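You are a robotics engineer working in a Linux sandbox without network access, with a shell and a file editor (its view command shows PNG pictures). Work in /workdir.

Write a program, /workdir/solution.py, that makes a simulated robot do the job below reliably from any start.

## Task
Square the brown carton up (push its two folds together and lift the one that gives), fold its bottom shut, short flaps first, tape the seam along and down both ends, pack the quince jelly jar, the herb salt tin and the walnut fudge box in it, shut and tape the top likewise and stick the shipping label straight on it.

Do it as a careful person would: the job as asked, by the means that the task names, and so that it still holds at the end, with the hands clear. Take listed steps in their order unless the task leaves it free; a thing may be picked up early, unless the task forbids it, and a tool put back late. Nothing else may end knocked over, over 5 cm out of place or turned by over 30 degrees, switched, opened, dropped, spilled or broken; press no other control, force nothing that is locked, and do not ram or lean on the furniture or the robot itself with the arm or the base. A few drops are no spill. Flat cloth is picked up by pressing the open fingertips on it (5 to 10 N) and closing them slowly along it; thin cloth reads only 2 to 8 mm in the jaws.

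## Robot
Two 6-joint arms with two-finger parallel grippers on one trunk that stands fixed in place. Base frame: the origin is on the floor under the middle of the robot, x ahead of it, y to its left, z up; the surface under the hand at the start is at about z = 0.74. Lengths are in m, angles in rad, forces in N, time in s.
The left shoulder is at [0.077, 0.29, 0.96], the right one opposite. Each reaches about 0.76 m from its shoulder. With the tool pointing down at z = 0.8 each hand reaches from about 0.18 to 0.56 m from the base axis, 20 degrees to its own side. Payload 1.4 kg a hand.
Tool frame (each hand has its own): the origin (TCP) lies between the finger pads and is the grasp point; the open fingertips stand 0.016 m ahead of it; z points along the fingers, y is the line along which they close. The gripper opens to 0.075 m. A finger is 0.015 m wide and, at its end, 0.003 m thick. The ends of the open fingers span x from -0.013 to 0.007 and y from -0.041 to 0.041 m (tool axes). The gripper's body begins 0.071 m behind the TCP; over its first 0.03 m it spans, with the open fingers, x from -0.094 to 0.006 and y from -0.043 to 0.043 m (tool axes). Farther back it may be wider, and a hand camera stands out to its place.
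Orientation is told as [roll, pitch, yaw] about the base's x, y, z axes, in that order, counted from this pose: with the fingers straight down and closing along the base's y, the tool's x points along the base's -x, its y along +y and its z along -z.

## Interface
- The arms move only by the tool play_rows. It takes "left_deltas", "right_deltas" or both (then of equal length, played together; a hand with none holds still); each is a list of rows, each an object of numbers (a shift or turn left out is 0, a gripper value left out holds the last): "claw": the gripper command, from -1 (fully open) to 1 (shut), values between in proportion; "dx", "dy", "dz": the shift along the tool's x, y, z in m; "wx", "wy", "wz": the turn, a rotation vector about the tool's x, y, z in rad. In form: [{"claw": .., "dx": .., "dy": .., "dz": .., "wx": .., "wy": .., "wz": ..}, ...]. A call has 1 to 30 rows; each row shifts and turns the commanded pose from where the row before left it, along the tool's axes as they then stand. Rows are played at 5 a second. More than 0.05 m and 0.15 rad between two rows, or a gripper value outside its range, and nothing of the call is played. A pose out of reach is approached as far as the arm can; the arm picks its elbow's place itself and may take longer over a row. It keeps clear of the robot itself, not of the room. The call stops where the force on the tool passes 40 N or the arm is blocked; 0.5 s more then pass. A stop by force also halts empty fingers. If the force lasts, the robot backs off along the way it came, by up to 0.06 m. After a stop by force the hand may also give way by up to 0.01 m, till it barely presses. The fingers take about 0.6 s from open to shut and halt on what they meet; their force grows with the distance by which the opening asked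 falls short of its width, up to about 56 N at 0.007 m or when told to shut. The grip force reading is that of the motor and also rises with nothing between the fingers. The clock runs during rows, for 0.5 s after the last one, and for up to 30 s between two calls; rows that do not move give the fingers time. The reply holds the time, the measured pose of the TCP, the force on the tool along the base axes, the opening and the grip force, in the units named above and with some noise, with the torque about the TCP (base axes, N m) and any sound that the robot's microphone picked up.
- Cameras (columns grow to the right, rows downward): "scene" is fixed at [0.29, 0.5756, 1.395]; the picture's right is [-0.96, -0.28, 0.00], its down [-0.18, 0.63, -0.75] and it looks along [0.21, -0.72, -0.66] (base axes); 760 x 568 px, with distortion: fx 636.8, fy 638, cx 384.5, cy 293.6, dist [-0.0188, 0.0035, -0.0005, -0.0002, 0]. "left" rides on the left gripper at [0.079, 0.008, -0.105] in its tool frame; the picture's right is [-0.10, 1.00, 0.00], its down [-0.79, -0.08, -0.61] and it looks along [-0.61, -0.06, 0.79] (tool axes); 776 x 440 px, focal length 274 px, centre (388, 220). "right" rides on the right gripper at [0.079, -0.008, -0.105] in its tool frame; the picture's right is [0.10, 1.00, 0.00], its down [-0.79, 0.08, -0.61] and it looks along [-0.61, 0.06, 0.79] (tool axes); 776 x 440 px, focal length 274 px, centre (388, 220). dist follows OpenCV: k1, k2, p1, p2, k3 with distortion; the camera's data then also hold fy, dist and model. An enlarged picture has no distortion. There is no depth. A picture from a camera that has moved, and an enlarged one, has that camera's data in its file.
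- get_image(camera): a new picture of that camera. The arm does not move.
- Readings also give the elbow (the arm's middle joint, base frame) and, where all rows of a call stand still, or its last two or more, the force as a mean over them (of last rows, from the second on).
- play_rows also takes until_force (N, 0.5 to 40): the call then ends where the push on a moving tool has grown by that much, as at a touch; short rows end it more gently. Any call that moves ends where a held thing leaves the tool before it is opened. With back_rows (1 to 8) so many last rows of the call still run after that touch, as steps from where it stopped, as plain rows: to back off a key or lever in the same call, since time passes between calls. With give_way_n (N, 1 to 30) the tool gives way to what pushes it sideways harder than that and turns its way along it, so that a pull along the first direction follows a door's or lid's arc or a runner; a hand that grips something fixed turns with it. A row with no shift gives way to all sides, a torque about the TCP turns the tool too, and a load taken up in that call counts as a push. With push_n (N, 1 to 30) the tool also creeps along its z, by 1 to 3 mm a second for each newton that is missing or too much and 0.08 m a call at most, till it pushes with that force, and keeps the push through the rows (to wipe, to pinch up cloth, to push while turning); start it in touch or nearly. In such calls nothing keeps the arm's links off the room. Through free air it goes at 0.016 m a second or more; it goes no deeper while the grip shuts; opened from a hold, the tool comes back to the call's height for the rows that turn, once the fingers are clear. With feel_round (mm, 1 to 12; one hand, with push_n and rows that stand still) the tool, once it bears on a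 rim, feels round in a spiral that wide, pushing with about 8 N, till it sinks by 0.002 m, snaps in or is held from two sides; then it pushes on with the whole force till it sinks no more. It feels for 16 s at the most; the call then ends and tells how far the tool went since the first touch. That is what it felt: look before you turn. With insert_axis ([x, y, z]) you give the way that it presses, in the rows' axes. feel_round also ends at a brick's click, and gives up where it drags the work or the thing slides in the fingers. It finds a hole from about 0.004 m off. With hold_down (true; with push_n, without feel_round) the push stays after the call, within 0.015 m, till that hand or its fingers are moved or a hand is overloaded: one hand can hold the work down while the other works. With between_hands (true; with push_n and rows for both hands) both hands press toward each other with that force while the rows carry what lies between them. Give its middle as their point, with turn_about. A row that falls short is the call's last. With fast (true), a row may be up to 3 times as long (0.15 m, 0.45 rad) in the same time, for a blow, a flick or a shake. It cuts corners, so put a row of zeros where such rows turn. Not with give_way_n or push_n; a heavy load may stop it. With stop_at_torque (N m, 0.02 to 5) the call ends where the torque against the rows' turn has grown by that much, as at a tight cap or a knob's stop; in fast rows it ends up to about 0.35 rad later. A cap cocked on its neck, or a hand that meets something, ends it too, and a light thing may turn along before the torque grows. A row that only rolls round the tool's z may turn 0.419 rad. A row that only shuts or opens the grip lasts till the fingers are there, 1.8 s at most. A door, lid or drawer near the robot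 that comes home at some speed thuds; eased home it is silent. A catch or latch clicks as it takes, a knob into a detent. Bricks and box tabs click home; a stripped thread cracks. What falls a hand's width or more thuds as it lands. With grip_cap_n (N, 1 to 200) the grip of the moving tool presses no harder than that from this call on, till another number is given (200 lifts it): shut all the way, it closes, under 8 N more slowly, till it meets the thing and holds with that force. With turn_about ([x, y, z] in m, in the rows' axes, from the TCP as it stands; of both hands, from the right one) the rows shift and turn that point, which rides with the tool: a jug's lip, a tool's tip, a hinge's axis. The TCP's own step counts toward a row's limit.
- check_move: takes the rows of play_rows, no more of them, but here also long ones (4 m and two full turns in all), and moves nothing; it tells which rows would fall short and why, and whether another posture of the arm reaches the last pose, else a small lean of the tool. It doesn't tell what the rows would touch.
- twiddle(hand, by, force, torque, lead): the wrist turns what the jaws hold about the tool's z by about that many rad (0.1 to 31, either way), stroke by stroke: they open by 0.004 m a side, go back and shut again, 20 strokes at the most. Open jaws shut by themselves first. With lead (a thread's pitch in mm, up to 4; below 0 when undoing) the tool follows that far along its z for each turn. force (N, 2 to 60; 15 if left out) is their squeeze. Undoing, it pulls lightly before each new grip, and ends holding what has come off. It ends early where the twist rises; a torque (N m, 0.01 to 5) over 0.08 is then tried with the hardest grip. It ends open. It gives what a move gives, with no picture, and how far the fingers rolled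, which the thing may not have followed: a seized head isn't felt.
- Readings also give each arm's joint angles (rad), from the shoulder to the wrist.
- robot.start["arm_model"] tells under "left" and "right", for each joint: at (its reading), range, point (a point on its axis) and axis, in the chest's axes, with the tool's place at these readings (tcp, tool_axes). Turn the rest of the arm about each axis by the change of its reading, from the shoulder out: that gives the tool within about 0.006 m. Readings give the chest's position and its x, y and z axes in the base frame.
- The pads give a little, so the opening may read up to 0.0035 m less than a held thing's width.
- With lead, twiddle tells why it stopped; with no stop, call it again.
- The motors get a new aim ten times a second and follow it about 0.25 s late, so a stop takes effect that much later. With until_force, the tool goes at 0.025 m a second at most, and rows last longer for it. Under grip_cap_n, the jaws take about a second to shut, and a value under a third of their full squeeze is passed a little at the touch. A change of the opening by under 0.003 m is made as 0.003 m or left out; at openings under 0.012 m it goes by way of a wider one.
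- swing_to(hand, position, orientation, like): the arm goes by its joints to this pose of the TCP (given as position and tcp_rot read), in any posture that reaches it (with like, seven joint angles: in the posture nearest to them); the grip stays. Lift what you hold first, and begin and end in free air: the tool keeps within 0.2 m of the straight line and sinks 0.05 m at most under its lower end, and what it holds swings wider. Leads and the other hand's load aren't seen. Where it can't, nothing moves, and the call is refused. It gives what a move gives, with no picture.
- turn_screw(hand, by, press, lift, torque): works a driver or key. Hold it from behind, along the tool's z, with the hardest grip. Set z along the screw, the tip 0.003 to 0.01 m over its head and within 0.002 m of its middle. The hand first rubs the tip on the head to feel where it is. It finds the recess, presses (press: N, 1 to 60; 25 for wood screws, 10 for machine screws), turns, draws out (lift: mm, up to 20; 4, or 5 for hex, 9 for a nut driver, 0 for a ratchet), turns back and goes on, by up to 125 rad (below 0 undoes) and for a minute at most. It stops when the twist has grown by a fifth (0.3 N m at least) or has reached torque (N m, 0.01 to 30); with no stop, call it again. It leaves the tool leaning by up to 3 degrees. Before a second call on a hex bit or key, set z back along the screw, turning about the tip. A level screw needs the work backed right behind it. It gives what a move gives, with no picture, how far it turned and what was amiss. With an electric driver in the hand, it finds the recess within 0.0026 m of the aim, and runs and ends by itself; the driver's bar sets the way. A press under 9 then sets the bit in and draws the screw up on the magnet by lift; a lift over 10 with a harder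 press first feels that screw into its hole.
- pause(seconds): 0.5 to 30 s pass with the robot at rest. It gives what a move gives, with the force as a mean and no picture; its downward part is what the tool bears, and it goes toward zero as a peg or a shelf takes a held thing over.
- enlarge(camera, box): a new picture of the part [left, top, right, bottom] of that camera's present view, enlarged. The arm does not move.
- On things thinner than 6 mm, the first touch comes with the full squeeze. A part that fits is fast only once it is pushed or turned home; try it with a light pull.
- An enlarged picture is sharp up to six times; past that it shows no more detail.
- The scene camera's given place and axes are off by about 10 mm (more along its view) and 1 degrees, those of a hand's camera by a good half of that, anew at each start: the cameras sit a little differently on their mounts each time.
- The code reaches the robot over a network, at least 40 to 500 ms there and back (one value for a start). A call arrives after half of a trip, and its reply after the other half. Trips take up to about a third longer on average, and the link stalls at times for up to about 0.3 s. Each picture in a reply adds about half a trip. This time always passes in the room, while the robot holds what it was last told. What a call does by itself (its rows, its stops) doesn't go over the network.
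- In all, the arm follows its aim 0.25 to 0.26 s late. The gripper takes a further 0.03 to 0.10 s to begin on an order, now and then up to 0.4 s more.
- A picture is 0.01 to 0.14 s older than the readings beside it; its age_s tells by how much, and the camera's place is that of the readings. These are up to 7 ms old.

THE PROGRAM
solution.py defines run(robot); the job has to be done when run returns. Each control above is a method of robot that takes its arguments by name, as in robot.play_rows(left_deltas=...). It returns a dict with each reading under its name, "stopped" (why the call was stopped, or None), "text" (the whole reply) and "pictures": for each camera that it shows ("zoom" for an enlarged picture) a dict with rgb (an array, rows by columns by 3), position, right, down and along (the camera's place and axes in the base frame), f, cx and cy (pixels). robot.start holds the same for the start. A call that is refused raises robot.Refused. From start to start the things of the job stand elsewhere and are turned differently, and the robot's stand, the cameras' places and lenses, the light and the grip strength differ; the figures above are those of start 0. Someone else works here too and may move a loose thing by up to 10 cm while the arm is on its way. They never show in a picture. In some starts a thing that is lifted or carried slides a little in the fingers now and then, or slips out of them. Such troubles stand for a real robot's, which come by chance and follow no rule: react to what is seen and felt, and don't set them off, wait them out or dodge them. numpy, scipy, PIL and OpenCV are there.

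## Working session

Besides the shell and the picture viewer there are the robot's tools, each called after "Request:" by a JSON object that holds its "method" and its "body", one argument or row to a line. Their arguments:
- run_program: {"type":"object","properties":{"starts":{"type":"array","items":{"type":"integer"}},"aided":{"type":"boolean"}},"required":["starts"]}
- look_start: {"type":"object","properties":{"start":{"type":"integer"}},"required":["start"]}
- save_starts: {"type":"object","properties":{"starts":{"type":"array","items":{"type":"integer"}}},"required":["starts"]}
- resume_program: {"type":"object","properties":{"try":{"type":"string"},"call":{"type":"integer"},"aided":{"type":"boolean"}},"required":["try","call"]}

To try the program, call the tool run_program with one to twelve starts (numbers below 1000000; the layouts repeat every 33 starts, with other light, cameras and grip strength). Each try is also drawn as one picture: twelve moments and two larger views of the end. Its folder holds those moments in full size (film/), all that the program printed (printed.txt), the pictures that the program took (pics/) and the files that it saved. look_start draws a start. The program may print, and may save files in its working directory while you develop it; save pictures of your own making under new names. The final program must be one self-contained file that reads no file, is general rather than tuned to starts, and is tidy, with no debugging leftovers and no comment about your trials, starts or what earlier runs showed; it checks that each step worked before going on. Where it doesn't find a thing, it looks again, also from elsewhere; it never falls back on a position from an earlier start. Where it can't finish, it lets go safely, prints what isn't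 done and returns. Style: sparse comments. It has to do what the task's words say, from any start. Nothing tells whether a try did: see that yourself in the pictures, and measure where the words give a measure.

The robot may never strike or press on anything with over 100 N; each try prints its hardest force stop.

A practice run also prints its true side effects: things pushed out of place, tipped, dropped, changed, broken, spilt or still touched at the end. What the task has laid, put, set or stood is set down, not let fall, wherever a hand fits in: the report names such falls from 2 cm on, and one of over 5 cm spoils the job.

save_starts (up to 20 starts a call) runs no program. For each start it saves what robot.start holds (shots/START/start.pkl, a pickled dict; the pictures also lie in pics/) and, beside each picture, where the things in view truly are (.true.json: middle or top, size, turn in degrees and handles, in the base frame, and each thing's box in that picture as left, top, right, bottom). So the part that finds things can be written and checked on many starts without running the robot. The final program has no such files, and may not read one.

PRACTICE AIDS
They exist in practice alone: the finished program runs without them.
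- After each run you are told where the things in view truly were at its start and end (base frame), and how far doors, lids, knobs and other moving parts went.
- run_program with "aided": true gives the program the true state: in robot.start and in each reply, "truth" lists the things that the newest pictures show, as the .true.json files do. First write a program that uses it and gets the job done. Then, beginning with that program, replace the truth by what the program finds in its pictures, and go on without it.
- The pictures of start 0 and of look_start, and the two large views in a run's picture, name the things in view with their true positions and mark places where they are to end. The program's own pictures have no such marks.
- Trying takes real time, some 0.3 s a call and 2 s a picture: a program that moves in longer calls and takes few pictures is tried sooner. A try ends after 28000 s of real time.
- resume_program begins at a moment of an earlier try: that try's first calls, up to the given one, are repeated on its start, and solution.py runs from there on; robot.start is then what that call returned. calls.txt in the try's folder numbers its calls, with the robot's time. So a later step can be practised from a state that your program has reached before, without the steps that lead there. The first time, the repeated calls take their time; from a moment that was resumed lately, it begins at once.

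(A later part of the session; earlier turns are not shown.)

```bash
cd /workdir; cat solution.py; wc -l src/*.py dev/lab.py; ls runs | tail -5
```

```text
import sys; sys.path.insert(0,'/workdir/dev')
from lab import *
OPT.update(roller=2)
def run(robot): start(robot,range(11))
   158 src/a_geom.py
   256 src/b_arm.py
   249 src/c_rig.py
   100 src/d_things.py
   175 src/e_camera.py
   132 src/f_survey.py
   124 src/g_seeing.py
   352 src/h_carton.py
   135 src/i_shut.py
   133 src/j_pack.py
   160 src/k_tape.py
   105 src/l_label.py
   244 src/m_job.py
   177 dev/lab.py
  2500 total
074_start10
074_start23
074_start24
074_start3
075_start3
```

```bash
cd /workdir; cat src/a_geom.py src/b_arm.py src/c_rig.py
```

```text
"""Squares up a carton, tapes its bottom, packs it, tapes its top and labels it."""
from contextlib import suppress

import cv2
import numpy as np
from scipy.ndimage import map_coordinates
from scipy.spatial.transform import Rotation

HANDS = ('left', 'right')
SIDE = {'left': -1.0, 'right': 1.0}
TABLE = 0.74
EX, EY, EZ = np.eye(3)
rad = np.radians


class Failed(Exception):
    """A step could not be done."""


def need(ok, what):
    if not ok:
        raise Failed(what)


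# ---------------------------------------------------------------- geometry

def spin(axis, angle):
    c, s = np.cos(angle), np.sin(angle)
    R = np.zeros(np.shape(angle) + (3, 3))
    i, j = (axis + 1) % 3, (axis + 2) % 3
    R[..., axis, axis] = 1
    R[..., i, i] = R[..., j, j] = c
    R[..., i, j], R[..., j, i] = -s, s
    return R


def rx(angle):
    return spin(0, angle)


def ry(angle):
    return spin(1, angle)


def rz(angle):
    return spin(2, angle)


def rotv(v):
    return Rotation.from_rotvec(v).as_matrix()


def logr(R):
    return Rotation.from_matrix(R).as_rotvec()


def unit(v):
    v = np.asarray(v, float)
    return v / np.maximum(np.linalg.norm(v, axis=-1, keepdims=True), 1e-12)


def wrap(angle, period=2 * np.pi):
    return (angle + period / 2) % period - period / 2


def pose(R, p=(0, 0, 0)):
    T = np.zeros(np.broadcast_shapes(np.shape(R)[:-2], np.shape(p)[:-1]) + (4, 4))
    T[..., :3, :3], T[..., :3, 3], T[..., 3, 3] = R, p, 1
    return T


def shift(p):
    return pose(np.eye(3), p)


def planar(x, y, yaw, z=TABLE):
    return pose(rz(yaw), [x, y, z])


def inv(T):
    R = np.swapaxes(T[..., :3, :3], -1, -2)
    return pose(R, -(R @ T[..., :3, 3:])[..., 0])


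def apply(T, P):
    P = np.asarray(P, float)
    if P.ndim == 1:
        return T[..., :3, :3] @ P + T[..., :3, 3]
    return P @ np.swapaxes(T[..., :3, :3], -1, -2) + T[..., None, :3, 3]


def axes(z, x):
    """Rotation with the given z axis and its x axis as near to x as can be."""
    z = unit(z)
    x = unit(x - z * np.dot(x, z))
    return np.c_[x, np.cross(z, x), z]


def between(A, B, t):
    return pose(A[:3, :3] @ rotv(logr(A[:3, :3].T @ B[:3, :3]) * t), A[:3, 3] + (B[:3, 3] - A[:3, 3]) * t)


def gap(A, B):
    return np.linalg.norm(A[:3, 3] - B[:3, 3]), np.linalg.norm(logr(A[:3, :3].T @ B[:3, :3]))


def nudge(T, v):
    return T @ pose(rotv(v[3:]), v[:3])


def heading(v):
    return np.arctan2(v[1], v[0])


def grid(*values):
    """All combinations of the values, as one array for each."""
    return [v.ravel() for v in np.meshgrid(*values, indexing='ij')]


def raised(T, by):
    return shift(EZ * by) @ T


def box(T, lo, hi):
    lo, hi = np.array(lo, float), np.array(hi, float)
    return inv(T @ shift((lo + hi) / 2)), np.abs(hi - lo) / 2, 0.0


def cylinder(T, radius, z0, z1):
    return inv(T @ shift(EZ * (z0 + z1) / 2)), EZ * abs(z1 - z0) / 2, radius


def rod(a, b, radius):
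    d = np.subtract(b, a)
    return cylinder(pose(axes(d, [.3, .5, .7]), a), radius, -radius / 2, np.linalg.norm(d) + radius / 2)


def grown(solids, by):
    return {name: (frame, half + by, radius) for name, (frame, half, radius) in solids.items()}


def distance(solid, P):
    frame, half, radius = solid
    d = np.maximum(np.abs(P @ frame[:3, :3].T + frame[:3, 3]) - half, 0)
    flat = np.maximum(np.sqrt(d[..., 0] ** 2 + d[..., 1] ** 2) - radius, 0)
    return np.sqrt(flat ** 2 + d[..., 2] ** 2)


def shell(lo, hi, step):
    grid = [np.linspace(a, b, max(2, round((b - a) / step) + 1)) for a, b in zip(lo, hi)]
    P = np.stack(np.meshgrid(*grid, indexing='ij'), -1).reshape(-1, 3)
    return P[(np.isclose(P, lo) | np.isclose(P, hi)).any(1)]


def rings(centre, radius, heights, count=12):
    a = np.linspace(0, 2 * np.pi, count, endpoint=False)
    return np.vstack([np.c_[centre[0] + radius * np.cos(a), centre[1] + radius * np.sin(a), np.full(count, z)]
                      for z in heights])
# ---------------------------------------------------------------- the arms

LOW = np.array([-2.583, -1.536, 0.035, -1.536, 0.035, -2.059])
HIGH = np.array([3.019, 2.059, 3.054, 1.536, 3.107, 2.059])
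STIFFNESS = np.array([80, 80, 80, 10, 10, 10.0])
UPPER, FORE, BEND, WRIST = 0.264, 0.2523, 0.2402, 0.0737
FLANGE = np.array([0.0442, 0.0, 0.1665])
DOWN = np.diag([-1.0, 1.0, -1.0])
TIP = np.array([0.003, 0.0, 0.016])
OPEN = 0.075


def base_of(hand):
    return np.array([0.06, -0.3 * SIDE[hand], 0.96])


def chain(hand, q):
    """Tool pose, points along the arm from the shoulder to the wrist's motor, and the elbow's two sides."""
    s = SIDE[hand]
    q = np.moveaxis(q, -1, 0)
    H = rz(s * q[0])
    shoulder = base_of(hand) + H[..., 0] * 0.02
    elbow = shoulder + (H @ ry(q[1]))[..., 2] * UPPER
    wrist = elbow + (H @ ry(q[1] + q[2] - BEND))[..., 2] * FORE
    F = H @ ry(q[1] + q[2] + q[3])
    end = wrist + F[..., 2] * WRIST
    R = F @ rx(s * (q[4] - np.pi / 2)) @ rz(s * q[5])
    forearm = elbow - (H @ ry(q[1] + q[2]))[..., 0] * FORE * np.sin(BEND)
    joints = (shoulder, elbow, forearm, wrist, end, end - F[..., 0] * 0.058)
    return pose(R, end + R @ FLANGE), joints, (elbow - H[..., 1] * 0.028, elbow + H[..., 1] * 0.028)


def fk(hand, q):
    return chain(hand, q)[0]


def ik(hand, T):
    """Joint angles, and how far they stay from their limits."""
    s, R = SIDE[hand], T[..., :3, :3]
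    d = T[..., :3, 3] - R @ FLANGE - base_of(hand)
    swing = np.arctan2(d[..., 1], d[..., 0])
    Q = rz(-swing) @ R
    yaw = np.arcsin(np.clip(-Q[..., 1, 2], -1, 1))
    pitch = wrap(np.arctan2(Q[..., 0, 2], Q[..., 2, 2]) - 2.3) + 2.3
    M = rx(-yaw) @ ry(-pitch) @ Q
    r = np.hypot(d[..., 0], d[..., 1]) - 0.02 - WRIST * np.sin(pitch)
    z = d[..., 2] - WRIST * np.cos(pitch)
    span = np.hypot(r, z)
    bend = np.arccos(np.clip((span ** 2 - UPPER ** 2 - FORE ** 2) / (2 * UPPER * FORE), -1, 1))
    lean = np.arctan2(r, z) - np.arctan2(FORE * np.sin(bend), UPPER + FORE * np.cos(bend))
    q = np.stack([s * swing, lean, bend + BEND, pitch - lean - bend - BEND, s * yaw + np.pi / 2,
                  s * np.arctan2(M[..., 1, 0], M[..., 0, 0])], -1)
    return q, np.minimum(np.minimum(q - LOW, HIGH - q).min(-1), (UPPER + FORE - span) * 10)


def within_reach(hand, T, margin=0.12):
    """The pose, with the tool tipped away from the shoulder as far as the wrist needs it."""
    across = unit(np.cross(T[:3, 3] - base_of(hand), EZ))
    tipped = pose(rotv(rad(np.arange(0, 60, 2.0))[:, None] * across) @ T[:3, :3], T[:3, 3])
    return tipped[np.argmax(np.minimum(ik(hand, tipped)[1], margin))]


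def levers(hand, q, point):
    """How a point of the tool moves with each joint."""
    P = apply(fk(hand, q[..., None, :] + np.r_[np.zeros((1, 6)), np.eye(6)] * 1e-6), point)
    return (P[..., 1:, :] - P[..., :1, :]) / 1e-6


def leaning(hand, q, push, point=TIP):
    """The angles that have to be asked of the soft joints for a push at q."""
    return q + levers(hand, q, point) @ push / STIFFNESS


# Sections of a finger: z, least x and thickness.
SECTIONS = np.array([[.016, -.002, .003], [0, -.018, .005], [-.02, -.038, .012], [-.037, -.057, .02],
                     [-.052, -.093, .025], [-.066, -.093, .025]])


def finger_points():
    points = []
    for z in (.016, .008, 0, -.008, -.016, -.025, -.034, -.043, -.052, -.064):
        x, thick = (np.interp(-z, -SECTIONS[:, 0], SECTIONS[:, k]) for k in (1, 2))
        points += [[u, y, z] for u in np.linspace(x, .007, 2 + int((.007 - x) / .016)) for y in (0, thick)]
    return np.array(points)


FINGER = finger_points()
PALM = np.vstack([shell([-.095, -.042, -.086], [.007, .042, -.062], .018),
                  rings([-.044, 0], .029, np.arange(-.1, -.2, -.02), 10),
                  shell([.077, -.019, -.132], [.099, .019, -.11], .02),
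                  [[x, 0, -.122] for x in np.arange(-.01, .08, .015)]])
FIXTURES = {'table': box(np.eye(4), [.2, -1, .6], [1.2, 1, TABLE]),
            'slab': box(np.eye(4), [-.3, -.39, .8], [.163, .39, .896]),
            **{hand + ' base': cylinder(shift(base_of(hand)), .065, -.07, .05) for hand in HANDS}}

TRUNK = {name: solid for name, solid in FIXTURES.items() if name != 'table'}
REST = {hand: fk(hand, np.array([0, -.1, 1.7, 1.1, 1.57, 0])) for hand in HANDS}


def hand_points(width):
    finger = FINGER + EY * width / 2
    return np.vstack([finger, finger * [1, -1, 1], PALM])


def arm_solids(hand, T, width, cuts=(.016, 0, -.02, -.052)):
    _, joints, elbow = chain(hand, ik(hand, T)[0])
    solids = [*(rod(a, b, .042) for a, b in [*zip(joints, joints[1:]), elbow]),
              box(T, [-.095, -.042, -.086], [.007, .042, cuts[-1]]), box(T, [-.015, -.019, -.132], [.099, .019, -.11]),
              cylinder(T @ shift([-.044, 0, 0]), .03, -.2, -.08)]
    for z0, z1 in zip(cuts, cuts[1:]):
        x, thick = (np.interp(-max(z1, z0 - 0.017), -SECTIONS[:, 0], SECTIONS[:, k]) for k in (1, 2))
        solids += [box(T, [x, s * width / 2, z0], [.007, s * (width / 2 + thick), z1]) for s in (-1, 1)]
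    return {f'{hand} arm {k}': solid for k, solid in enumerate(solids)}


def clearance(hand, q, points, solids, grace=0.0, most=0.03):
    """Least distance of the arm and of the tool's points from the solids, for each row of q."""
    T, joints, elbow = chain(hand, q)
    spans = (np.linspace(.55, 1, 4), [1], np.linspace(.16, 1, 6), [.5, 1], [1])
    links = np.stack([*elbow, *(a + (b - a) * t for a, b, span in zip(joints, joints[1:], spans) for t in span)], 1)
    P = apply(T, points)
    middle = points.mean(0)
    radius = np.linalg.norm(points - middle, axis=1).max()
    middle = apply(T, middle)
    least = np.full(len(q), most)
    for name, solid in solids.items():
        if name != hand + ' base':
            least = np.minimum(least, distance(solid, links).min(1) - .042)
        near = np.flatnonzero(distance(solid, middle) < radius + least)
        if len(near):
            least[near] = np.minimum(least[near], (distance(solid, P[near]) + grace).min(1))
    return least


def orientations(count=6000):
    """Rotations spread evenly (a super-Fibonacci spiral)."""
    k = np.arange(count) + 0.5
    r, s = np.sqrt(k / count), np.sqrt(1 - k / count)
    a, b = 2 * np.pi * k / np.sqrt(2), 2 * np.pi * k / 1.533751168755204
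    return Rotation.from_quat(np.c_[r * np.sin(a), r * np.cos(a), s * np.sin(b), s * np.cos(b)]).as_matrix()


ORIENTATIONS = orientations()
WOBBLES = rotv(np.random.default_rng(0).normal(size=(60, 3)))


def best_of(hand, options, stages, points, grace=0.0, cost=0.0, room=0.02):
    """Rates ways to hold the tool. stages: (frame, solids[, push]); the tool stands at frame @ option in each."""
    q, margin = ik(hand, np.array([stage[0] for stage in stages])[:, None] @ options)
    for k, stage in enumerate(stages):
        if len(stage) > 2:
            q[k] = leaning(hand, q[k], stage[2])
            margin[k] = np.minimum(margin[k], ik(hand, fk(hand, q[k]))[1] + 0.15)
    reach = np.minimum(margin.min(0) / 0.3, 1)
    reach[np.abs(np.diff(q, axis=0)).max((0, 2), initial=0) > 2.5] = -1
    cost = np.broadcast_to(cost, reach.shape)
    order = np.argsort(cost - reach)
    best = (-9.0, None, -9.0)
    for part in np.array_split(order, 1 + len(order) // 24):
        merit = reach[part].copy()
        for k, (_, solids, *_) in enumerate(stages):
            alive = np.flatnonzero((merit - cost[part] > best[0]) & (merit > 0))
            if len(alive):
                free = clearance(hand, q[k, part[alive]], points, solids, grace, room)
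                merit[alive] = np.minimum(merit[alive], free / room)
        k = np.argmax(merit - cost[part])
        if merit[k] - cost[part[k]] > best[0]:
            best = (merit[k] - cost[part[k]], part[k], merit[k])
    return best[1], best[2]


def select(hand, what, options, stages, points, cost=0.0, room=0.012):
    k, merit = best_of(hand, options, stages, points, 0.0, cost, room)
    need(merit > 0.1, f'the {hand} hand finds no way to {what}')
    return k


def choose(hand, stages, cost, point=TIP, width=0.0, options=ORIENTATIONS):
    """Best way to touch the origins of the stages' frames with a point of the tool, and its merit (1 at best)."""
    points = hand_points(width)
    grace = np.maximum(0, 0.02 - 0.4 * np.linalg.norm(points - point, axis=1))
    for spread in (0.1, 0.04, None):
        costs = cost(options)
        options, costs = options[costs < 1], costs[costs < 1]
        holds = pose(options, -options @ point)
        k, merit = best_of(hand, holds, stages, points, grace, costs)
        if spread:
            options = options[k] @ rotv(np.r_[np.zeros((1, 3)), logr(WOBBLES) * spread])
    return holds[k], merit


def variants(R, *turns, weight=0.3):
    """R turned about each of the given axes by up to so many degrees either way, and a cost for each."""
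    options = np.reshape(R, (-1, 3, 3))
    cost = np.zeros(len(options))
    for axis, most in turns:
        angles = rad(np.linspace(-most, most, 1 + 2 * min(7, round(most / 6))))
        options = (rotv(angles[:, None] * unit(axis))[:, None] @ options).reshape(-1, 3, 3)
        cost = np.hypot(weight * angles[:, None] * (45 / most) ** 0.5, cost).ravel()
    return options, cost


def route(hand, start, goal, points, solids, room=0.022):
    """Joint angles that lead from start to goal clear of the solids, or None."""
    ends = np.array([start, goal])
    tight = np.minimum(room, clearance(hand, ends, points, solids) - 0.002)

    def free(a, b):
        q = a + (b - a) * np.linspace(0, 1, 2 + int(np.abs((b - a) * [2, 2, 2, 1, 1, .5]).max() / .05))[1:, None]
        away = np.abs(q[:, None] - ends).max(-1)
        wanted = np.minimum(room, (tight + 0.04 * np.maximum(away - 0.1, 0)).min(1))
        return (clearance(hand, q, points, solids) >= wanted).all() and fk(hand, q)[:, 0, 3].min() > 0.17

    if free(start, goal):
        return [start, goal]
    random = np.random.default_rng(1)
    trees = [[start], [goal]]
    parents = [[None], [None]]

    def grow(side, target, steps):
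        k = int(np.argmin(np.linalg.norm(np.array(trees[side]) - target, axis=1)))
        for _ in range(steps):
            d = target - trees[side][k]
            step = trees[side][k] + d * min(1, 0.3 / max(np.linalg.norm(d), 1e-9))
            if not free(trees[side][k], step):
                break
            trees[side].append(step)
            parents[side].append(k)
            k = len(trees[side]) - 1
            if np.allclose(step, target):
                return k, True
        return k, False

    for turn in range(1500):
        side = turn % 2
        middle = start + (goal - start) * random.random() + [0, -.2, -.1, 0, 0, 0]
        target = np.clip(middle + random.normal(size=6) * min(.7, .25 + turn / 300), LOW + .12, HIGH - .12)
        target[2] = max(target[2], BEND + 0.35)
        k = grow(side, target, 2)[0]
        j, met = grow(1 - side, trees[side][k], 20)
        if met:
            halves = []
            for tree, parent, i in zip(trees, parents, (j, k) if side else (k, j)):
                halves.append([])
                while i is not None:
                    halves[-1].append(tree[i])
                    i = parent[i]
            path = halves[0][::-1] + halves[1][1:]
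            for _ in range(2):
                short, i = [start], 0
                while i < len(path) - 1:
                    i = next((j for j in range(len(path) - 1, i + 1, -1) if free(path[i], path[j])), i + 1)
                    short.append(path[i])
                path = [a + (b - a) * t for a, b in zip(short, short[1:]) for t in (0, .3, .7)] + [goal]
            return short
    return None
# ---------------------------------------------------------------- moving

FRICTION = np.array([.005, .019, .016, .012, .011, .009])
PLAY = np.array([.003, .0025, .0015, .0015, .002, .002])
FLEX, HAND_WEIGHT, HAND_CENTRE = 0.1, 12.0, np.array([-.035, 0, -.1])


def timed(poses, step, turn):
    """Poses along a path, one a row, with a gentle start and end."""
    ends = np.r_[0, np.cumsum([max(d / step, a / turn, 1e-6) for d, a in map(gap, poses, poses[1:])])]
    for n in range(1, 999):
        k = np.arange(n)
        speed = np.minimum(1, np.minimum((k + 1) / 2, (n - k) ** 1.5 / 8))
        if speed.sum() >= ends[-1] or (n >= 3 and ends[-1] < 0.3):
            break
    places = np.interp(np.cumsum(speed) / speed.sum() * ends[-1], ends, np.arange(len(ends)))
    pieces = np.minimum(places.astype(int), len(poses) - 2)
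    return [between(poses[i], poses[i + 1], t - i) for i, t in zip(pieces, places)]


class Arm:
    """One arm: turns wanted true poses and pushes into rows, allowing for offsets, friction and give."""

    def __init__(self, hand, reading):
        self.hand, self.point = hand, TIP
        self.offsets, self.trunk, self.mount = np.zeros(6), np.eye(4), np.eye(4)
        self.lag = np.zeros(6)
        self.note(reading)
        self.carry()
        self.jaws = self.width
        self.lens = inv(self.read) @ camera_pose(reading['pictures'][hand])
        self.sync()

    def note(self, reading):
        roll, pitch, yaw = reading[self.hand + '_tcp_rot']
        self.read = pose(rz(yaw) @ ry(pitch) @ rx(roll) @ DOWN, reading[self.hand + '_position'])
        self.width = reading[self.hand + '_width']

    def sync(self):
        self.trim, self.push = np.zeros(6), np.zeros(3)
        self.command, self.aim = self.read, self.now()

    def carry(self, points=(), weight=0.0, centre=TIP, held=None):
        """Notes a load: its shape and weight, and in held its name and the tool's pose on it."""
        self.load, self.weight, self.centre, self.held = np.reshape(points, (-1, 3)), weight, centre, held
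        self.held_width = self.width

    def lost_load(self):
        return self.held is not None and self.width < self.held_width - 0.012

    def points(self):
        return np.vstack([hand_points(self.jaws), self.load])

    def give(self, q, push):
        """How far the motors yield to the push and the load."""
        return leaning(self.hand, q, push, self.point) + leaning(self.hand, q, EZ * self.weight, self.centre) - 2 * q

    def slack(self, q, push):
        """How far the motors stand from the links."""
        own = leaning(self.hand, q, EZ * HAND_WEIGHT, HAND_CENTRE) - q
        return FLEX * (self.give(q, push) + own) + self.lag * PLAY - self.offsets

    def joints(self):
        q = ik(self.hand, self.read)[0]
        return q - self.slack(q, self.push)

    def now(self):
        return self.trunk @ fk(self.hand, self.joints())

    def angles(self, T):
        return ik(self.hand, inv(self.trunk) @ T)[0]

    def asked(self, T, push):
        """The angles to ask for, so that the tool stands at T and pushes so."""
        q = self.angles(T)
        return q + self.give(q, push) + self.slack(q, push)

    def row(self, T):
        step = self.angles(T) - self.angles(self.aim)
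        self.aim = T
        self.lag = np.clip(self.lag + step / 0.002, -1, 1)
        self.trim = self.trim * np.exp(-np.abs(step) / 0.05)
        D = inv(self.command) @ fk(self.hand, self.asked(T, self.push) + self.lag * FRICTION + self.trim)
        v = np.r_[D[:3, 3], logr(D[:3, :3])]
        v /= max(1, np.linalg.norm(v[:3]) / 0.0499, np.linalg.norm(v[3:]) / 0.1499)
        self.command = nudge(self.command, v)
        return dict(zip(('dx', 'dy', 'dz', 'wx', 'wy', 'wz'), map(float, v)))


class Rig:
    """Both arms, and the solids that they have to keep clear of."""

    def __init__(self, robot):
        self.robot = robot
        self.arms = {hand: Arm(hand, robot.start) for hand in HANDS}
        self.things, self.snaps = {}, 0
        self.scene, self.scene_fix = robot.start['pictures']['scene'], np.eye(4)

    def __getitem__(self, hand):
        return self.arms[hand]

    def call(self, name, **arguments):
        reply = getattr(self.robot, name)(**arguments)
        if 'left_position' in reply:
            for arm in self.arms.values():
                arm.note(reply)
        self.snaps += reply['text'].count('snap')
        return reply

    def solids(self, hand=None, without=(), **more):
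        """All known solids; with a hand, those of the other arm too."""
        solids = dict(FIXTURES)
        for thing, parts in {**self.things, **more}.items():
            if thing not in without:
                solids.update({f'{thing} {name}': part for name, part in parts.items()})
        if hand:
            other = self[other_of(hand)]
            solids.update(arm_solids(other.hand, other.aim, other.jaws))
            if len(other.load):
                solids['load'] = box(other.aim, other.load.min(0), other.load.max(0))
        return solids

    def view(self, camera, around=None, margin=0.002):
        """A new picture. That of the scene is enlarged to the part that holds the given points."""
        if camera == 'scene':
            size = np.array(self.scene['rgb'].shape[1::-1])
            middle, half = size / 2, size / 2
            if around is not None:
                Y = apply(inv(self.scene_fix @ camera_pose(self.scene)), around)
                pixels = Y[:, :2] / Y[:, 2:] * self.scene['f'] + [self.scene['cx'], self.scene['cy']]
                half = half * np.clip((np.ptp(pixels, axis=0) / size).max(), 0.25, 1)
                middle = np.clip((pixels.min(0) + pixels.max(0)) / 2, half, size - half)
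            corners = [int(v) for v in np.r_[middle - half, middle + half]]
            data = self.call('enlarge', camera=camera, box=corners)['pictures']['zoom']
            T = self.scene_fix @ camera_pose(data)
        else:
            data, arm = self.call('get_image', camera=camera)['pictures'][camera], self[camera]
            arm.read = camera_pose(data) @ inv(arm.lens)
            T = arm.now() @ arm.mount @ arm.lens
        return View(camera, data, T, self.blockers(T[:3, 3], margin))

    def blockers(self, eye, margin=0.002):
        """The solids of the robot that may stand in a camera's way."""
        solids = []
        for hand, arm in self.arms.items():
            solids += grown(arm_solids(hand, arm.now(), arm.width, np.linspace(.016, -.06, 12)), margin).values()
            if len(arm.load):
                solids.append(box(arm.now(), arm.load.min(0), arm.load.max(0)))
        return [solid for solid in solids if distance(solid, eye) > 0.012]

    def play(self, paths, jaws=None, pushes=None, late=False, **options):
        """Follows a pose a row with each hand, while its push goes over to the one given."""
        count = max(map(len, paths.values()))
        pushes = {hand: push if np.ndim(push) == 2 else np.linspace(self[hand].push, push, count + 1)[1:]
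                  for hand, push in (pushes or {}).items()}
        for hand, path in paths.items():
            need(ik(hand, np.array(path))[1].min() > -0.02, f'the {hand} hand cannot reach')
        jaws = {hand: np.atleast_1d(widths) for hand, widths in (jaws or {}).items()}
        for hand, widths in jaws.items():
            self[hand].jaws = widths[-1]
        for first in range(0, count, 30):
            rows = {hand + '_deltas': [] for hand in paths}
            for i in range(first, min(count, first + 30)):
                for hand, path in paths.items():
                    arm = self[hand]
                    if hand in pushes:
                        arm.push = pushes[hand][i]
                    row = arm.row(path[min(i, len(path) - 1)])
                    if hand in jaws and (not late or i >= len(path) - 4):
                        row['claw'] = float(np.clip(1 - 2 * jaws[hand][min(i, len(jaws[hand]) - 1)] / OPEN, -1, 1))
                    rows[hand + '_deltas'].append(row)
            reply = self.call('play_rows', **rows, **options)
            if reply['stopped'] or any('out of reach' in key for key in reply):
                for hand in HANDS if reply['stopped'] else paths:
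                    self[hand].sync()
                need(not reply['stopped'], f"the arm was stopped ({reply['stopped']})")
                need(max(gap(self[hand].aim, path[-1])[0] for hand, path in paths.items()) < 0.02, 'a hand fell short')
                return
            need(not any(arm.lost_load() for arm in self.arms.values()), 'a thing slipped out of the fingers')

    def move(self, step=0.035, turn=0.11, jaws=None, pushes=None, **goals):
        """Straight moves through the given pose or poses of each hand."""
        paths = {hand: timed([self[hand].aim, *np.reshape(goal, (-1, 4, 4))], step, turn)
                 for hand, goal in goals.items()}
        self.play(paths, jaws, pushes)

    def together(self, goals, step=0.015, turn=0.09, jaws=None, pushes=None):
        """Like move, with the fingertips of both hands passing their poses at the same times."""
        ways = {hand: [T @ shift(TIP) for T in (self[hand].aim, *np.reshape(goal, (-1, 4, 4)))]
                for hand, goal in goals.items()}
        lengths = np.max([[max(d / step, a / turn) for d, a in map(gap, way, way[1:])] for way in ways.values()], 0)
        ends = np.r_[0, np.cumsum(lengths + 1e-6)]
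        clock = [T[0, 3] for T in timed([np.eye(4), shift(EX * ends[-1])], 1, 1)]
        places = np.minimum(np.interp(clock, ends, np.arange(len(ends))), len(lengths) - 1e-9)
        self.play({hand: [between(way[int(t)], way[int(t) + 1], t % 1) @ shift(-TIP) for t in places]
                   for hand, way in ways.items()}, jaws, pushes)

    def press(self, rows=4, **pushes):
        self.play({hand: [self[hand].aim] * rows for hand in pushes}, pushes=pushes)

    def grip(self, hand, width, rows=1, **options):
        self.play({hand: [self[hand].aim] * rows}, {hand: width}, **options)

    def path_to(self, hand, goal, jaws, solids):
        arm = self[hand]
        q, margin = ik(hand, goal)
        need(margin > 0, f'the {hand} hand cannot reach')
        points = np.vstack([arm.points(), hand_points(jaws)[:2 * len(FINGER)]])
        corners = route(hand, ik(hand, arm.aim)[0], q, points, solids)
        need(corners, f'no free way for the {hand} hand')
        steps = [a + (b - a) * t for a, b in zip(corners, corners[1:]) for t in np.arange(12) / 12]
        return timed(list(fk(hand, np.array(steps + [q]))), 0.042, 0.13)

    def travel(self, jaws=None, without=(), **goals):
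        """Takes the hands to their goals round all that is known, together where that is safe."""
        jaws = jaws or {}
        if len(goals) == 2:
            paths = {hand: self.path_to(hand, goal, jaws.get(hand, self[hand].jaws), self.solids(None, without))
                     for hand, goal in goals.items()}
            if self.apart(paths):
                self.play(paths, jaws, {hand: np.zeros(3) for hand in goals}, late=True)
                return
        for hand, goal in goals.items():
            path = self.path_to(hand, goal, jaws.get(hand, self[hand].jaws), self.solids(hand, without))
            self.play({hand: path}, {hand: jaws[hand]} if hand in jaws else None, {hand: np.zeros(3)}, late=True)

    def apart(self, paths):
        for i in range(max(map(len, paths.values()))):
            left, right = (paths[hand][min(i, len(paths[hand]) - 1)] for hand in HANDS)
            solids = arm_solids('left', left, OPEN)
            if clearance('right', ik('right', right)[0][None], self['right'].points(), solids)[0] < 0.025:
                return False
        return True

    def settle(self, *hands, tries=2, within=0.002):
        """Takes out what friction has left of the way to the aim."""
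        for _ in range(tries):
            off = [h for h in hands if (np.array(gap(self[h].now(), self[h].aim)) > [within, 0.015]).any()]
            for arm in map(self.arms.get, off):
                miss = arm.angles(arm.aim) - arm.joints()
                large = np.abs(miss) > 0.002
                arm.trim = np.where(large, np.where(np.sign(miss) * arm.lag > 0.9, arm.trim + miss, 0), arm.trim)
                arm.lag = np.where(large, np.sign(miss), arm.lag)
            if off:
                self.play({hand: [self[hand].aim] * 2 for hand in off})


def other_of(hand):
    return 'left' if hand == 'right' else 'right'
```

Request:
{"method": "run_program", "body": {
  "starts": [0,7],
  "aided": true
}}

```text
start 0: the program crashed; ended at 89 s after 45 calls; force stops 0; side effects: none; picture: runs/076_start0/film.png
truly, at the start (base frame, m): brown carton middle [0.514, -0.099, 0.742], turned -78.0 degrees; quince jelly jar middle [0.47, 0.096, 0.777], turned -117.0 degrees; brown carton inside top [0.468, -0.109, 0.816], turned -78.0 degrees; herb salt tin middle [0.494, 0.234, 0.77], turned -77.0 degrees; walnut fudge box middle [0.373, 0.19, 0.758], turned 99.0 degrees; shipping label middle [0.607, 0.147, 0.815], turned -79.0 degrees; brown carton left bottom flap middle [0.423, -0.085, 0.748], turned to 0.0 degrees (shut 90.0, open 0.0); brown carton front bottom flap middle [0.426, -0.118, 0.742], turned to 0.0 degrees (shut 90.0, open 0.0); brown carton back bottom flap middle [0.457, -0.259, 0.751], turned to 0.0 degrees (shut 90.0, open 0.0); brown carton left wall middle [0.507, -0.067, 0.748], turned to 2.0 degrees (shut 90.0, open 0.0); brown carton back wall middle [0.545, -0.24, 0.751], turned to 178.0 degrees (shut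 90.0, open 0.0); brown carton left top flap middle [0.592, -0.049, 0.748], turned to 0.0 degrees (shut 90.0, open 0.0); brown carton front top flap middle [0.602, -0.08, 0.742], turned to 0.0 degrees (shut 90.0, open 0.0); label stand middle [0.636, 0.152, 0.777], turned -79.0 degrees; brown carton back top flap middle [0.633, -0.221, 0.751], turned to 0.0 degrees (shut 90.0, open 0.0); red tape gun middle [0.503, -0.435, 0.769], turned 12.0 degrees
truly, at the end (base frame, m): brown carton middle [0.514, -0.099, 0.742], turned -78.0 degrees; quince jelly jar middle [0.47, 0.096, 0.777], turned -117.0 degrees; brown carton inside top [0.468, -0.109, 0.816], turned -78.0 degrees; herb salt tin middle [0.494, 0.234, 0.77], turned -77.0 degrees; walnut fudge box middle [0.373, 0.19, 0.758], turned 99.0 degrees; shipping label middle [0.607, 0.147, 0.815], turned -79.0 degrees; red tape gun middle [0.503, -0.435, 0.769], turned 12.0 degrees; brown carton right bottom flap middle [0.467, -0.29, 0.744], turned to -0.0 degrees (shut 90.0, open 0.0); brown carton back bottom flap middle [0.457, -0.259, 0.751], turned to 0.0 degrees (shut 90.0, open 0.0)
truly, parts that move: brown carton left bottom flap turns from 90 (shut) to 0 (open) degrees: 0 at the start, 0 to 0 on the way, 0 at the end; brown carton front bottom flap turns from 90 (shut) to 0 (open) degrees: 0 at the start, 0 to 0 on the way, 0 at the end; brown carton back bottom flap turns from 90 (shut) to 0 (open) degrees: 0 at the start, 0 to 0 on the way, 0 at the end; brown carton left wall turns from 90 (shut) to 0 (open) degrees: 2 at the start, 2 to 2 on the way, 2 at the end; brown carton back wall turns from 90 (shut) to 0 (open) degrees: 178 at the start, 178 to 178 on the way, 178 at the end; brown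 carton left top flap turns from 90 (shut) to 0 (open) degrees: 0 at the start, 0 to 0 on the way, 0 at the end; brown carton front top flap turns from 90 (shut) to 0 (open) degrees: 0 at the start, 0 to 0 on the way, 0 at the end; brown carton back top flap turns from 90 (shut) to 0 (open) degrees: 0 at the start, 0 to 0 on the way, 0 at the end
 -519] label [180 631] table [ 289 -725] 0.0 1.24 3
MARK s0 call 45
Traceback (most recent call last):
  File "solution.py", line 4, in run
    def run(robot): start(robot,range(11))
                    ~~~~~^^^^^^^^^^^^^^^^^
  File "/workdir/dev/lab.py", line 168, in start
    else: STEPS[k][1](g); g.mark(f's{k}')
          ~~~~~~~~~~~^^^
  File "/workdir/src/m_job.py", line 219, in <lambda>
    ('lay the tape gun ready', lambda rig: persist(rig, stage_gun)),
                                           ~~~~~~~^^^^^^^^^^^^^^^^
  File "/workdir/src/m_job.py", line 147, in persist
    action(rig)
    ~~~~~~^^^^^
  File "/workdir/src/k_tape.py", line 37, in stage_gun
    busy = np.vstack([busy, apply(flat_goal(rig), [[.3, -.1, 0], [.3, 0, 0], [.26, .12, 0]])])
                                  ~~~~~~~~~^^^^^
  File "/workdir/src/h_carton.py", line 75, in flat_goal
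    merit = plan_opening(rig, D)[2]
            ~~~~~~~~~~~~^^^^^^^^
  File "/workdir/src/h_carton.py", line 40, in plan_opening
    solids.update(arm_solids('left', stages[0][0] @ pins[k], 0))
                  ~~~~~~~~~~^^^^^^^^^^^^^^^^^^^^^^^^^^^^^^^^^^^
  File "/workdir/src/b_arm.py", line 107, in arm_solids
    solids = [*(rod(a, b, .042) for a, b in [*zip(joints, joints[1:]), elbow]),
             ^^^^^^^^^^^^^^^^^^^^^^^^^^^^^^^^^^^^^^^^^^^^^^^^^^^^^^^^^^^^^^^^^^
  File "/workdir/src/b_arm.py", line 107, in <genexpr>
    solids = [*(rod(a, b, .042) for a, b in [*zip(joints, joints[1:]), elbow]),
                ~~~^^^^^^^^^^^^
  File "/workdir/src/a_geom.py", line 135, in rod
    return cylinder(pose(axes(d, [.3, .5, .7]), a), radius, -radius / 2, np.linalg.norm(d) + radius / 2)
                         ~~~~^^^^^^^^^^^^^^^^^
  File "/workdir/src/a_geom.py", line 95, in axes
    x = unit(x - z * np.dot(x, z))
                     ~~~~~~^^^^^^
ValueError: shapes (3,) and (1,165,3) not aligned: 3 (dim 0) != 165 (dim 1)

start 7: the program ran to its end; ended at 1601 s after 915 calls; force stops 0; side effects: none; picture: runs/076_start7/film.png
truly, at the start (base frame, m): brown carton middle [0.436, -0.164, 0.742], turned -112.0 degrees; quince jelly jar middle [0.376, 0.045, 0.777], turned -97.0 degrees; brown carton inside top [0.392, -0.147, 0.816], turned -112.0 degrees; herb salt tin middle [0.426, 0.15, 0.77], turned -55.0 degrees; walnut fudge box middle [0.309, 0.15, 0.758], turned 83.0 degrees; shipping label middle [0.548, 0.061, 0.815], turned -106.0 degrees; brown carton back bottom flap middle [0.299, -0.265, 0.751], turned to 0.0 degrees (shut 90.0, open 0.0); brown carton front bottom flap middle [0.353, -0.131, 0.742], turned to 0.0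 degrees (shut 90.0, open 0.0); brown carton left bottom flap middle [0.368, -0.102, 0.748], turned to 0.0 degrees (shut 90.0, open 0.0); brown carton back wall middle [0.382, -0.299, 0.751], turned to 178.0 degrees (shut 90.0, open 0.0); brown carton right bottom flap middle [0.29, -0.297, 0.744], turned to -0.0 degrees (shut 90.0, open 0.0); brown carton left wall middle [0.448, -0.134, 0.748], turned to 2.0 degrees (shut 90.0, open 0.0); brown carton right wall middle [0.37, -0.329, 0.744], turned to 2.0 degrees (shut 90.0, open 0.0); brown carton back top flap middle [0.466, -0.332, 0.751], turned to 0.0 degrees (shut 90.0, open 0.0); brown carton front top flap middle [0.52, -0.198, 0.742], turned to 0.0 degrees (shut 90.0, open 0.0); brown carton left top flap middle [0.528, -0.166, 0.748], turned to 0.0 degrees (shut 90.0, open 0.0)
truly, at the end (base frame, m): brown carton middle [0.499, -0.133, 0.866], turned 116.0 degrees; quince jelly jar middle [0.511, 0.206, 0.777], turned -57.0 degrees; brown carton inside top [0.432, -0.166, 0.914], turned 116.0 degrees; herb salt tin middle [0.426, 0.15, 0.77], turned -55.0 degrees; walnut fudge box middle [0.309, 0.15, 0.758], turned 83.0 degrees; shipping label middle [0.548, 0.061, 0.815], turned -106.0 degrees; brown carton back bottom flap middle [0.396, -0.176, 0.92], turned to 90.1 degrees (shut 90.0, open 0.0); brown carton left bottom flap middle [0.463, -0.225, 0.916], turned to 89.8 degrees (shut 90.0, open 0.0); brown carton back wall middle [0.363, -0.193, 0.866], turned to 92.7 degrees (shut 90.0, open 0.0); brown carton left wall middle [0.478, -0.259, 0.866], turned to 87.3 degrees (shut 90.0, open 0.0); brown carton front bottom flap middle [0.466, -0.149, 0.92], turned to 90.1 degrees (shut 90.0, open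 0.0); brown carton right bottom flap middle [0.399, -0.101, 0.916], turned to 89.8 degrees (shut 90.0, open 0.0); brown carton back top flap middle [0.363, -0.192, 0.776], turned to 1.1 degrees (shut 90.0, open 0.0); brown carton left top flap middle [0.478, -0.259, 0.78], turned to -0.8 degrees (shut 90.0, open 0.0); brown carton right wall middle [0.384, -0.067, 0.866], turned to 87.3 degrees (shut 90.0, open 0.0); brown carton front top flap middle [0.499, -0.133, 0.776], turned to 0.1 degrees (shut 90.0, open 0.0)
truly, parts that move: brown carton back bottom flap turns from 90 (shut) to 0 (open) degrees: 0 at the start, -16.8 to 90.3 on the way, 90.1 at the end; brown carton front bottom flap turns from 90 (shut) to 0 (open) degrees: 0 at the start, -18.8 to 90.3 on the way, 90.1 at the end; brown carton left bottom flap turns from 90 (shut) to 0 (open) degrees: 0 at the start, 0 to 137 on the way, 89.8 at the end; brown carton back wall turns from 90 (shut) to 0 (open) degrees: 178 at the start, 45 to 178 on the way, 92.7 at the end; brown carton right bottom flap turns from 90 (shut) to 0 (open) degrees: -0 at the start, -1.5 to 132.7 on the way, 89.8 at the end; brown carton left wall turns from 90 (shut) to 0 (open) degrees: 2 at the start, 2 to 135 on the way, 87.3 at the end; brown carton right wall turns from 90 (shut) to 0 (open) degrees: 2 at the start, 2 to 135 on the way, 87.3 at the end; brown carton back top flap turns from 90 (shut) to 0 (open) degrees: 0 at the start, -3 to 1.5 on the way, 1.1 at the end
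 880] yaw=114 up=-0.99 wall=87.3 bb=90 fb=90 lb=90 rb=90 l:[103   0 -30] e=[-7 -4 32] r:[-113   16  -34] e=[-8  7 -3]
[854 1485s] (turn 65) [ 431 -177  870] yaw=116 up=-1.00 wall=87.3 bb=90 fb=90 lb=90 rb=90 l:[103   1 -33] e=[-5  2 23] r:[-113   18  -47] e=[-5  3  1]
[856 1488s] (turn 90) [ 430 -175  866] yaw=114 up=-1.00 wall=87.3 bb=90 fb=90 lb=90 rb=90 l:[104   8 -82] e=[-2  6 21] r:[-112   21 -105] e=[-1 11 -2]
[862 1496s] turn_over [ 429 -174  866] yaw=114 up=-1.00 wall=87.3 bb=90 fb=90 lb=90 rb=90 | err=[-2.8 -1.8  0.1] rot=[-0. -0. -0.] wall-0.4  slr:0.67/1.8 
[872 1526s] turn_over? [ 429 -174  866] yaw=114 up=-1.00 wall=87.3 bb=90 fb=90 lb=90 rb=90 | err=[-0.6 -1.4  0.1] rot=[-0.   0.  -0.3] wall-0.2  slr:0.45/2.3 slrr:0.49/1.9 slrrl:0.52/1.6 
[878 1534s] (turn 10) [ 440 -171  882] yaw=115 up=-0.99 wall=87.3 bb=90 fb=90 lb=90 rb=90 l:[103   6 -52] e=[-3 -7 31] r:[-111   21  -52] e=[-4  4 -6]
[880 1538s] (turn 36) [ 440 -172  879] yaw=114 up=-0.99 wall=87.3 bb=90 fb=90 lb=90 rb=90 l:[103  11 -33] e=[-6 -2 27] r:[-112   25  -34] e=[-6  6 -2]
[882 1541s] (turn 65) [ 440 -173  871] yaw=117 up=-1.00 wall=87.3 bb=90 fb=90 lb=90 rb=90 l:[103  11 -35] e=[-5  4 23] r:[-112   29  -47] e=[-4  3  1]
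[884 1544s] (turn 90) [ 439 -170  866] yaw=114 up=-1.00 wall=87.3 bb=90 fb=90 lb=90 rb=90 l:[104  20 -83] e=[-2  8 21] r:[-112   32 -105] e=[ 0 11 -2]
[890 1552s] turn_over [ 439 -170  866] yaw=114 up=-1.00 wall=87.3 bb=90 fb=90 lb=90 rb=90 | err=[-3.2 -3.   0.1] rot=[-0.  -0.  -0.2] wall-0.6  slr:0.66/1.8 
[897 1573s] turn_over? [ 439 -170  866] yaw=114 up=-1.00 wall=87.3 bb=90 fb=90 lb=90 rb=90 | err=[0.1 0.  0.1] rot=[-0.   0.  -0.7] wall-0.0  slr:0.46/2.2 slrr:0.52/1.9 
[903 1581s] (turn 10) [ 452 -167  884] yaw=114 up=-0.98 wall=87.3 bb=90 fb=90 lb=90 rb=90 l:[103  10 -56] e=[-1 -9 31] r:[-111   24  -53] e=[-3  5 -8]
[905 1584s] (turn 36) [ 438 -174  880] yaw=114 up=-0.99 wall=87.3 bb=90 fb=90 lb=90 rb=90 l:[103   4 -33] e=[-6 -3 28] r:[-112   18  -34] e=[-7  7 -2]
[907 1588s] (turn 65) [ 435 -175  872] yaw=117 up=-1.00 wall=87.3 bb=90 fb=90 lb=90 rb=90 l:[103   5 -36] e=[-5  4 24] r:[-112   25  -46] e=[-4  4  2]
[909 1590s] (turn 90) [ 432 -174  867] yaw=114 up=-1.00 wall=87.3 bb=90 fb=90 lb=90 rb=90 l:[103  12 -82] e=[-2  7 21] r:[-112   24 -105] e=[-1 10 -2]
[915 1599s] turn_over [ 432 -173  866] yaw=114 up=-1.00 wall=87.3 bb=90 fb=90 lb=90 rb=90 | err=[-3.  -2.6  0.2] rot=[-0.  -0.  -0.2] wall-0.6  slr:0.66/1.7 
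FAILED 5 it does not come out as it should
```

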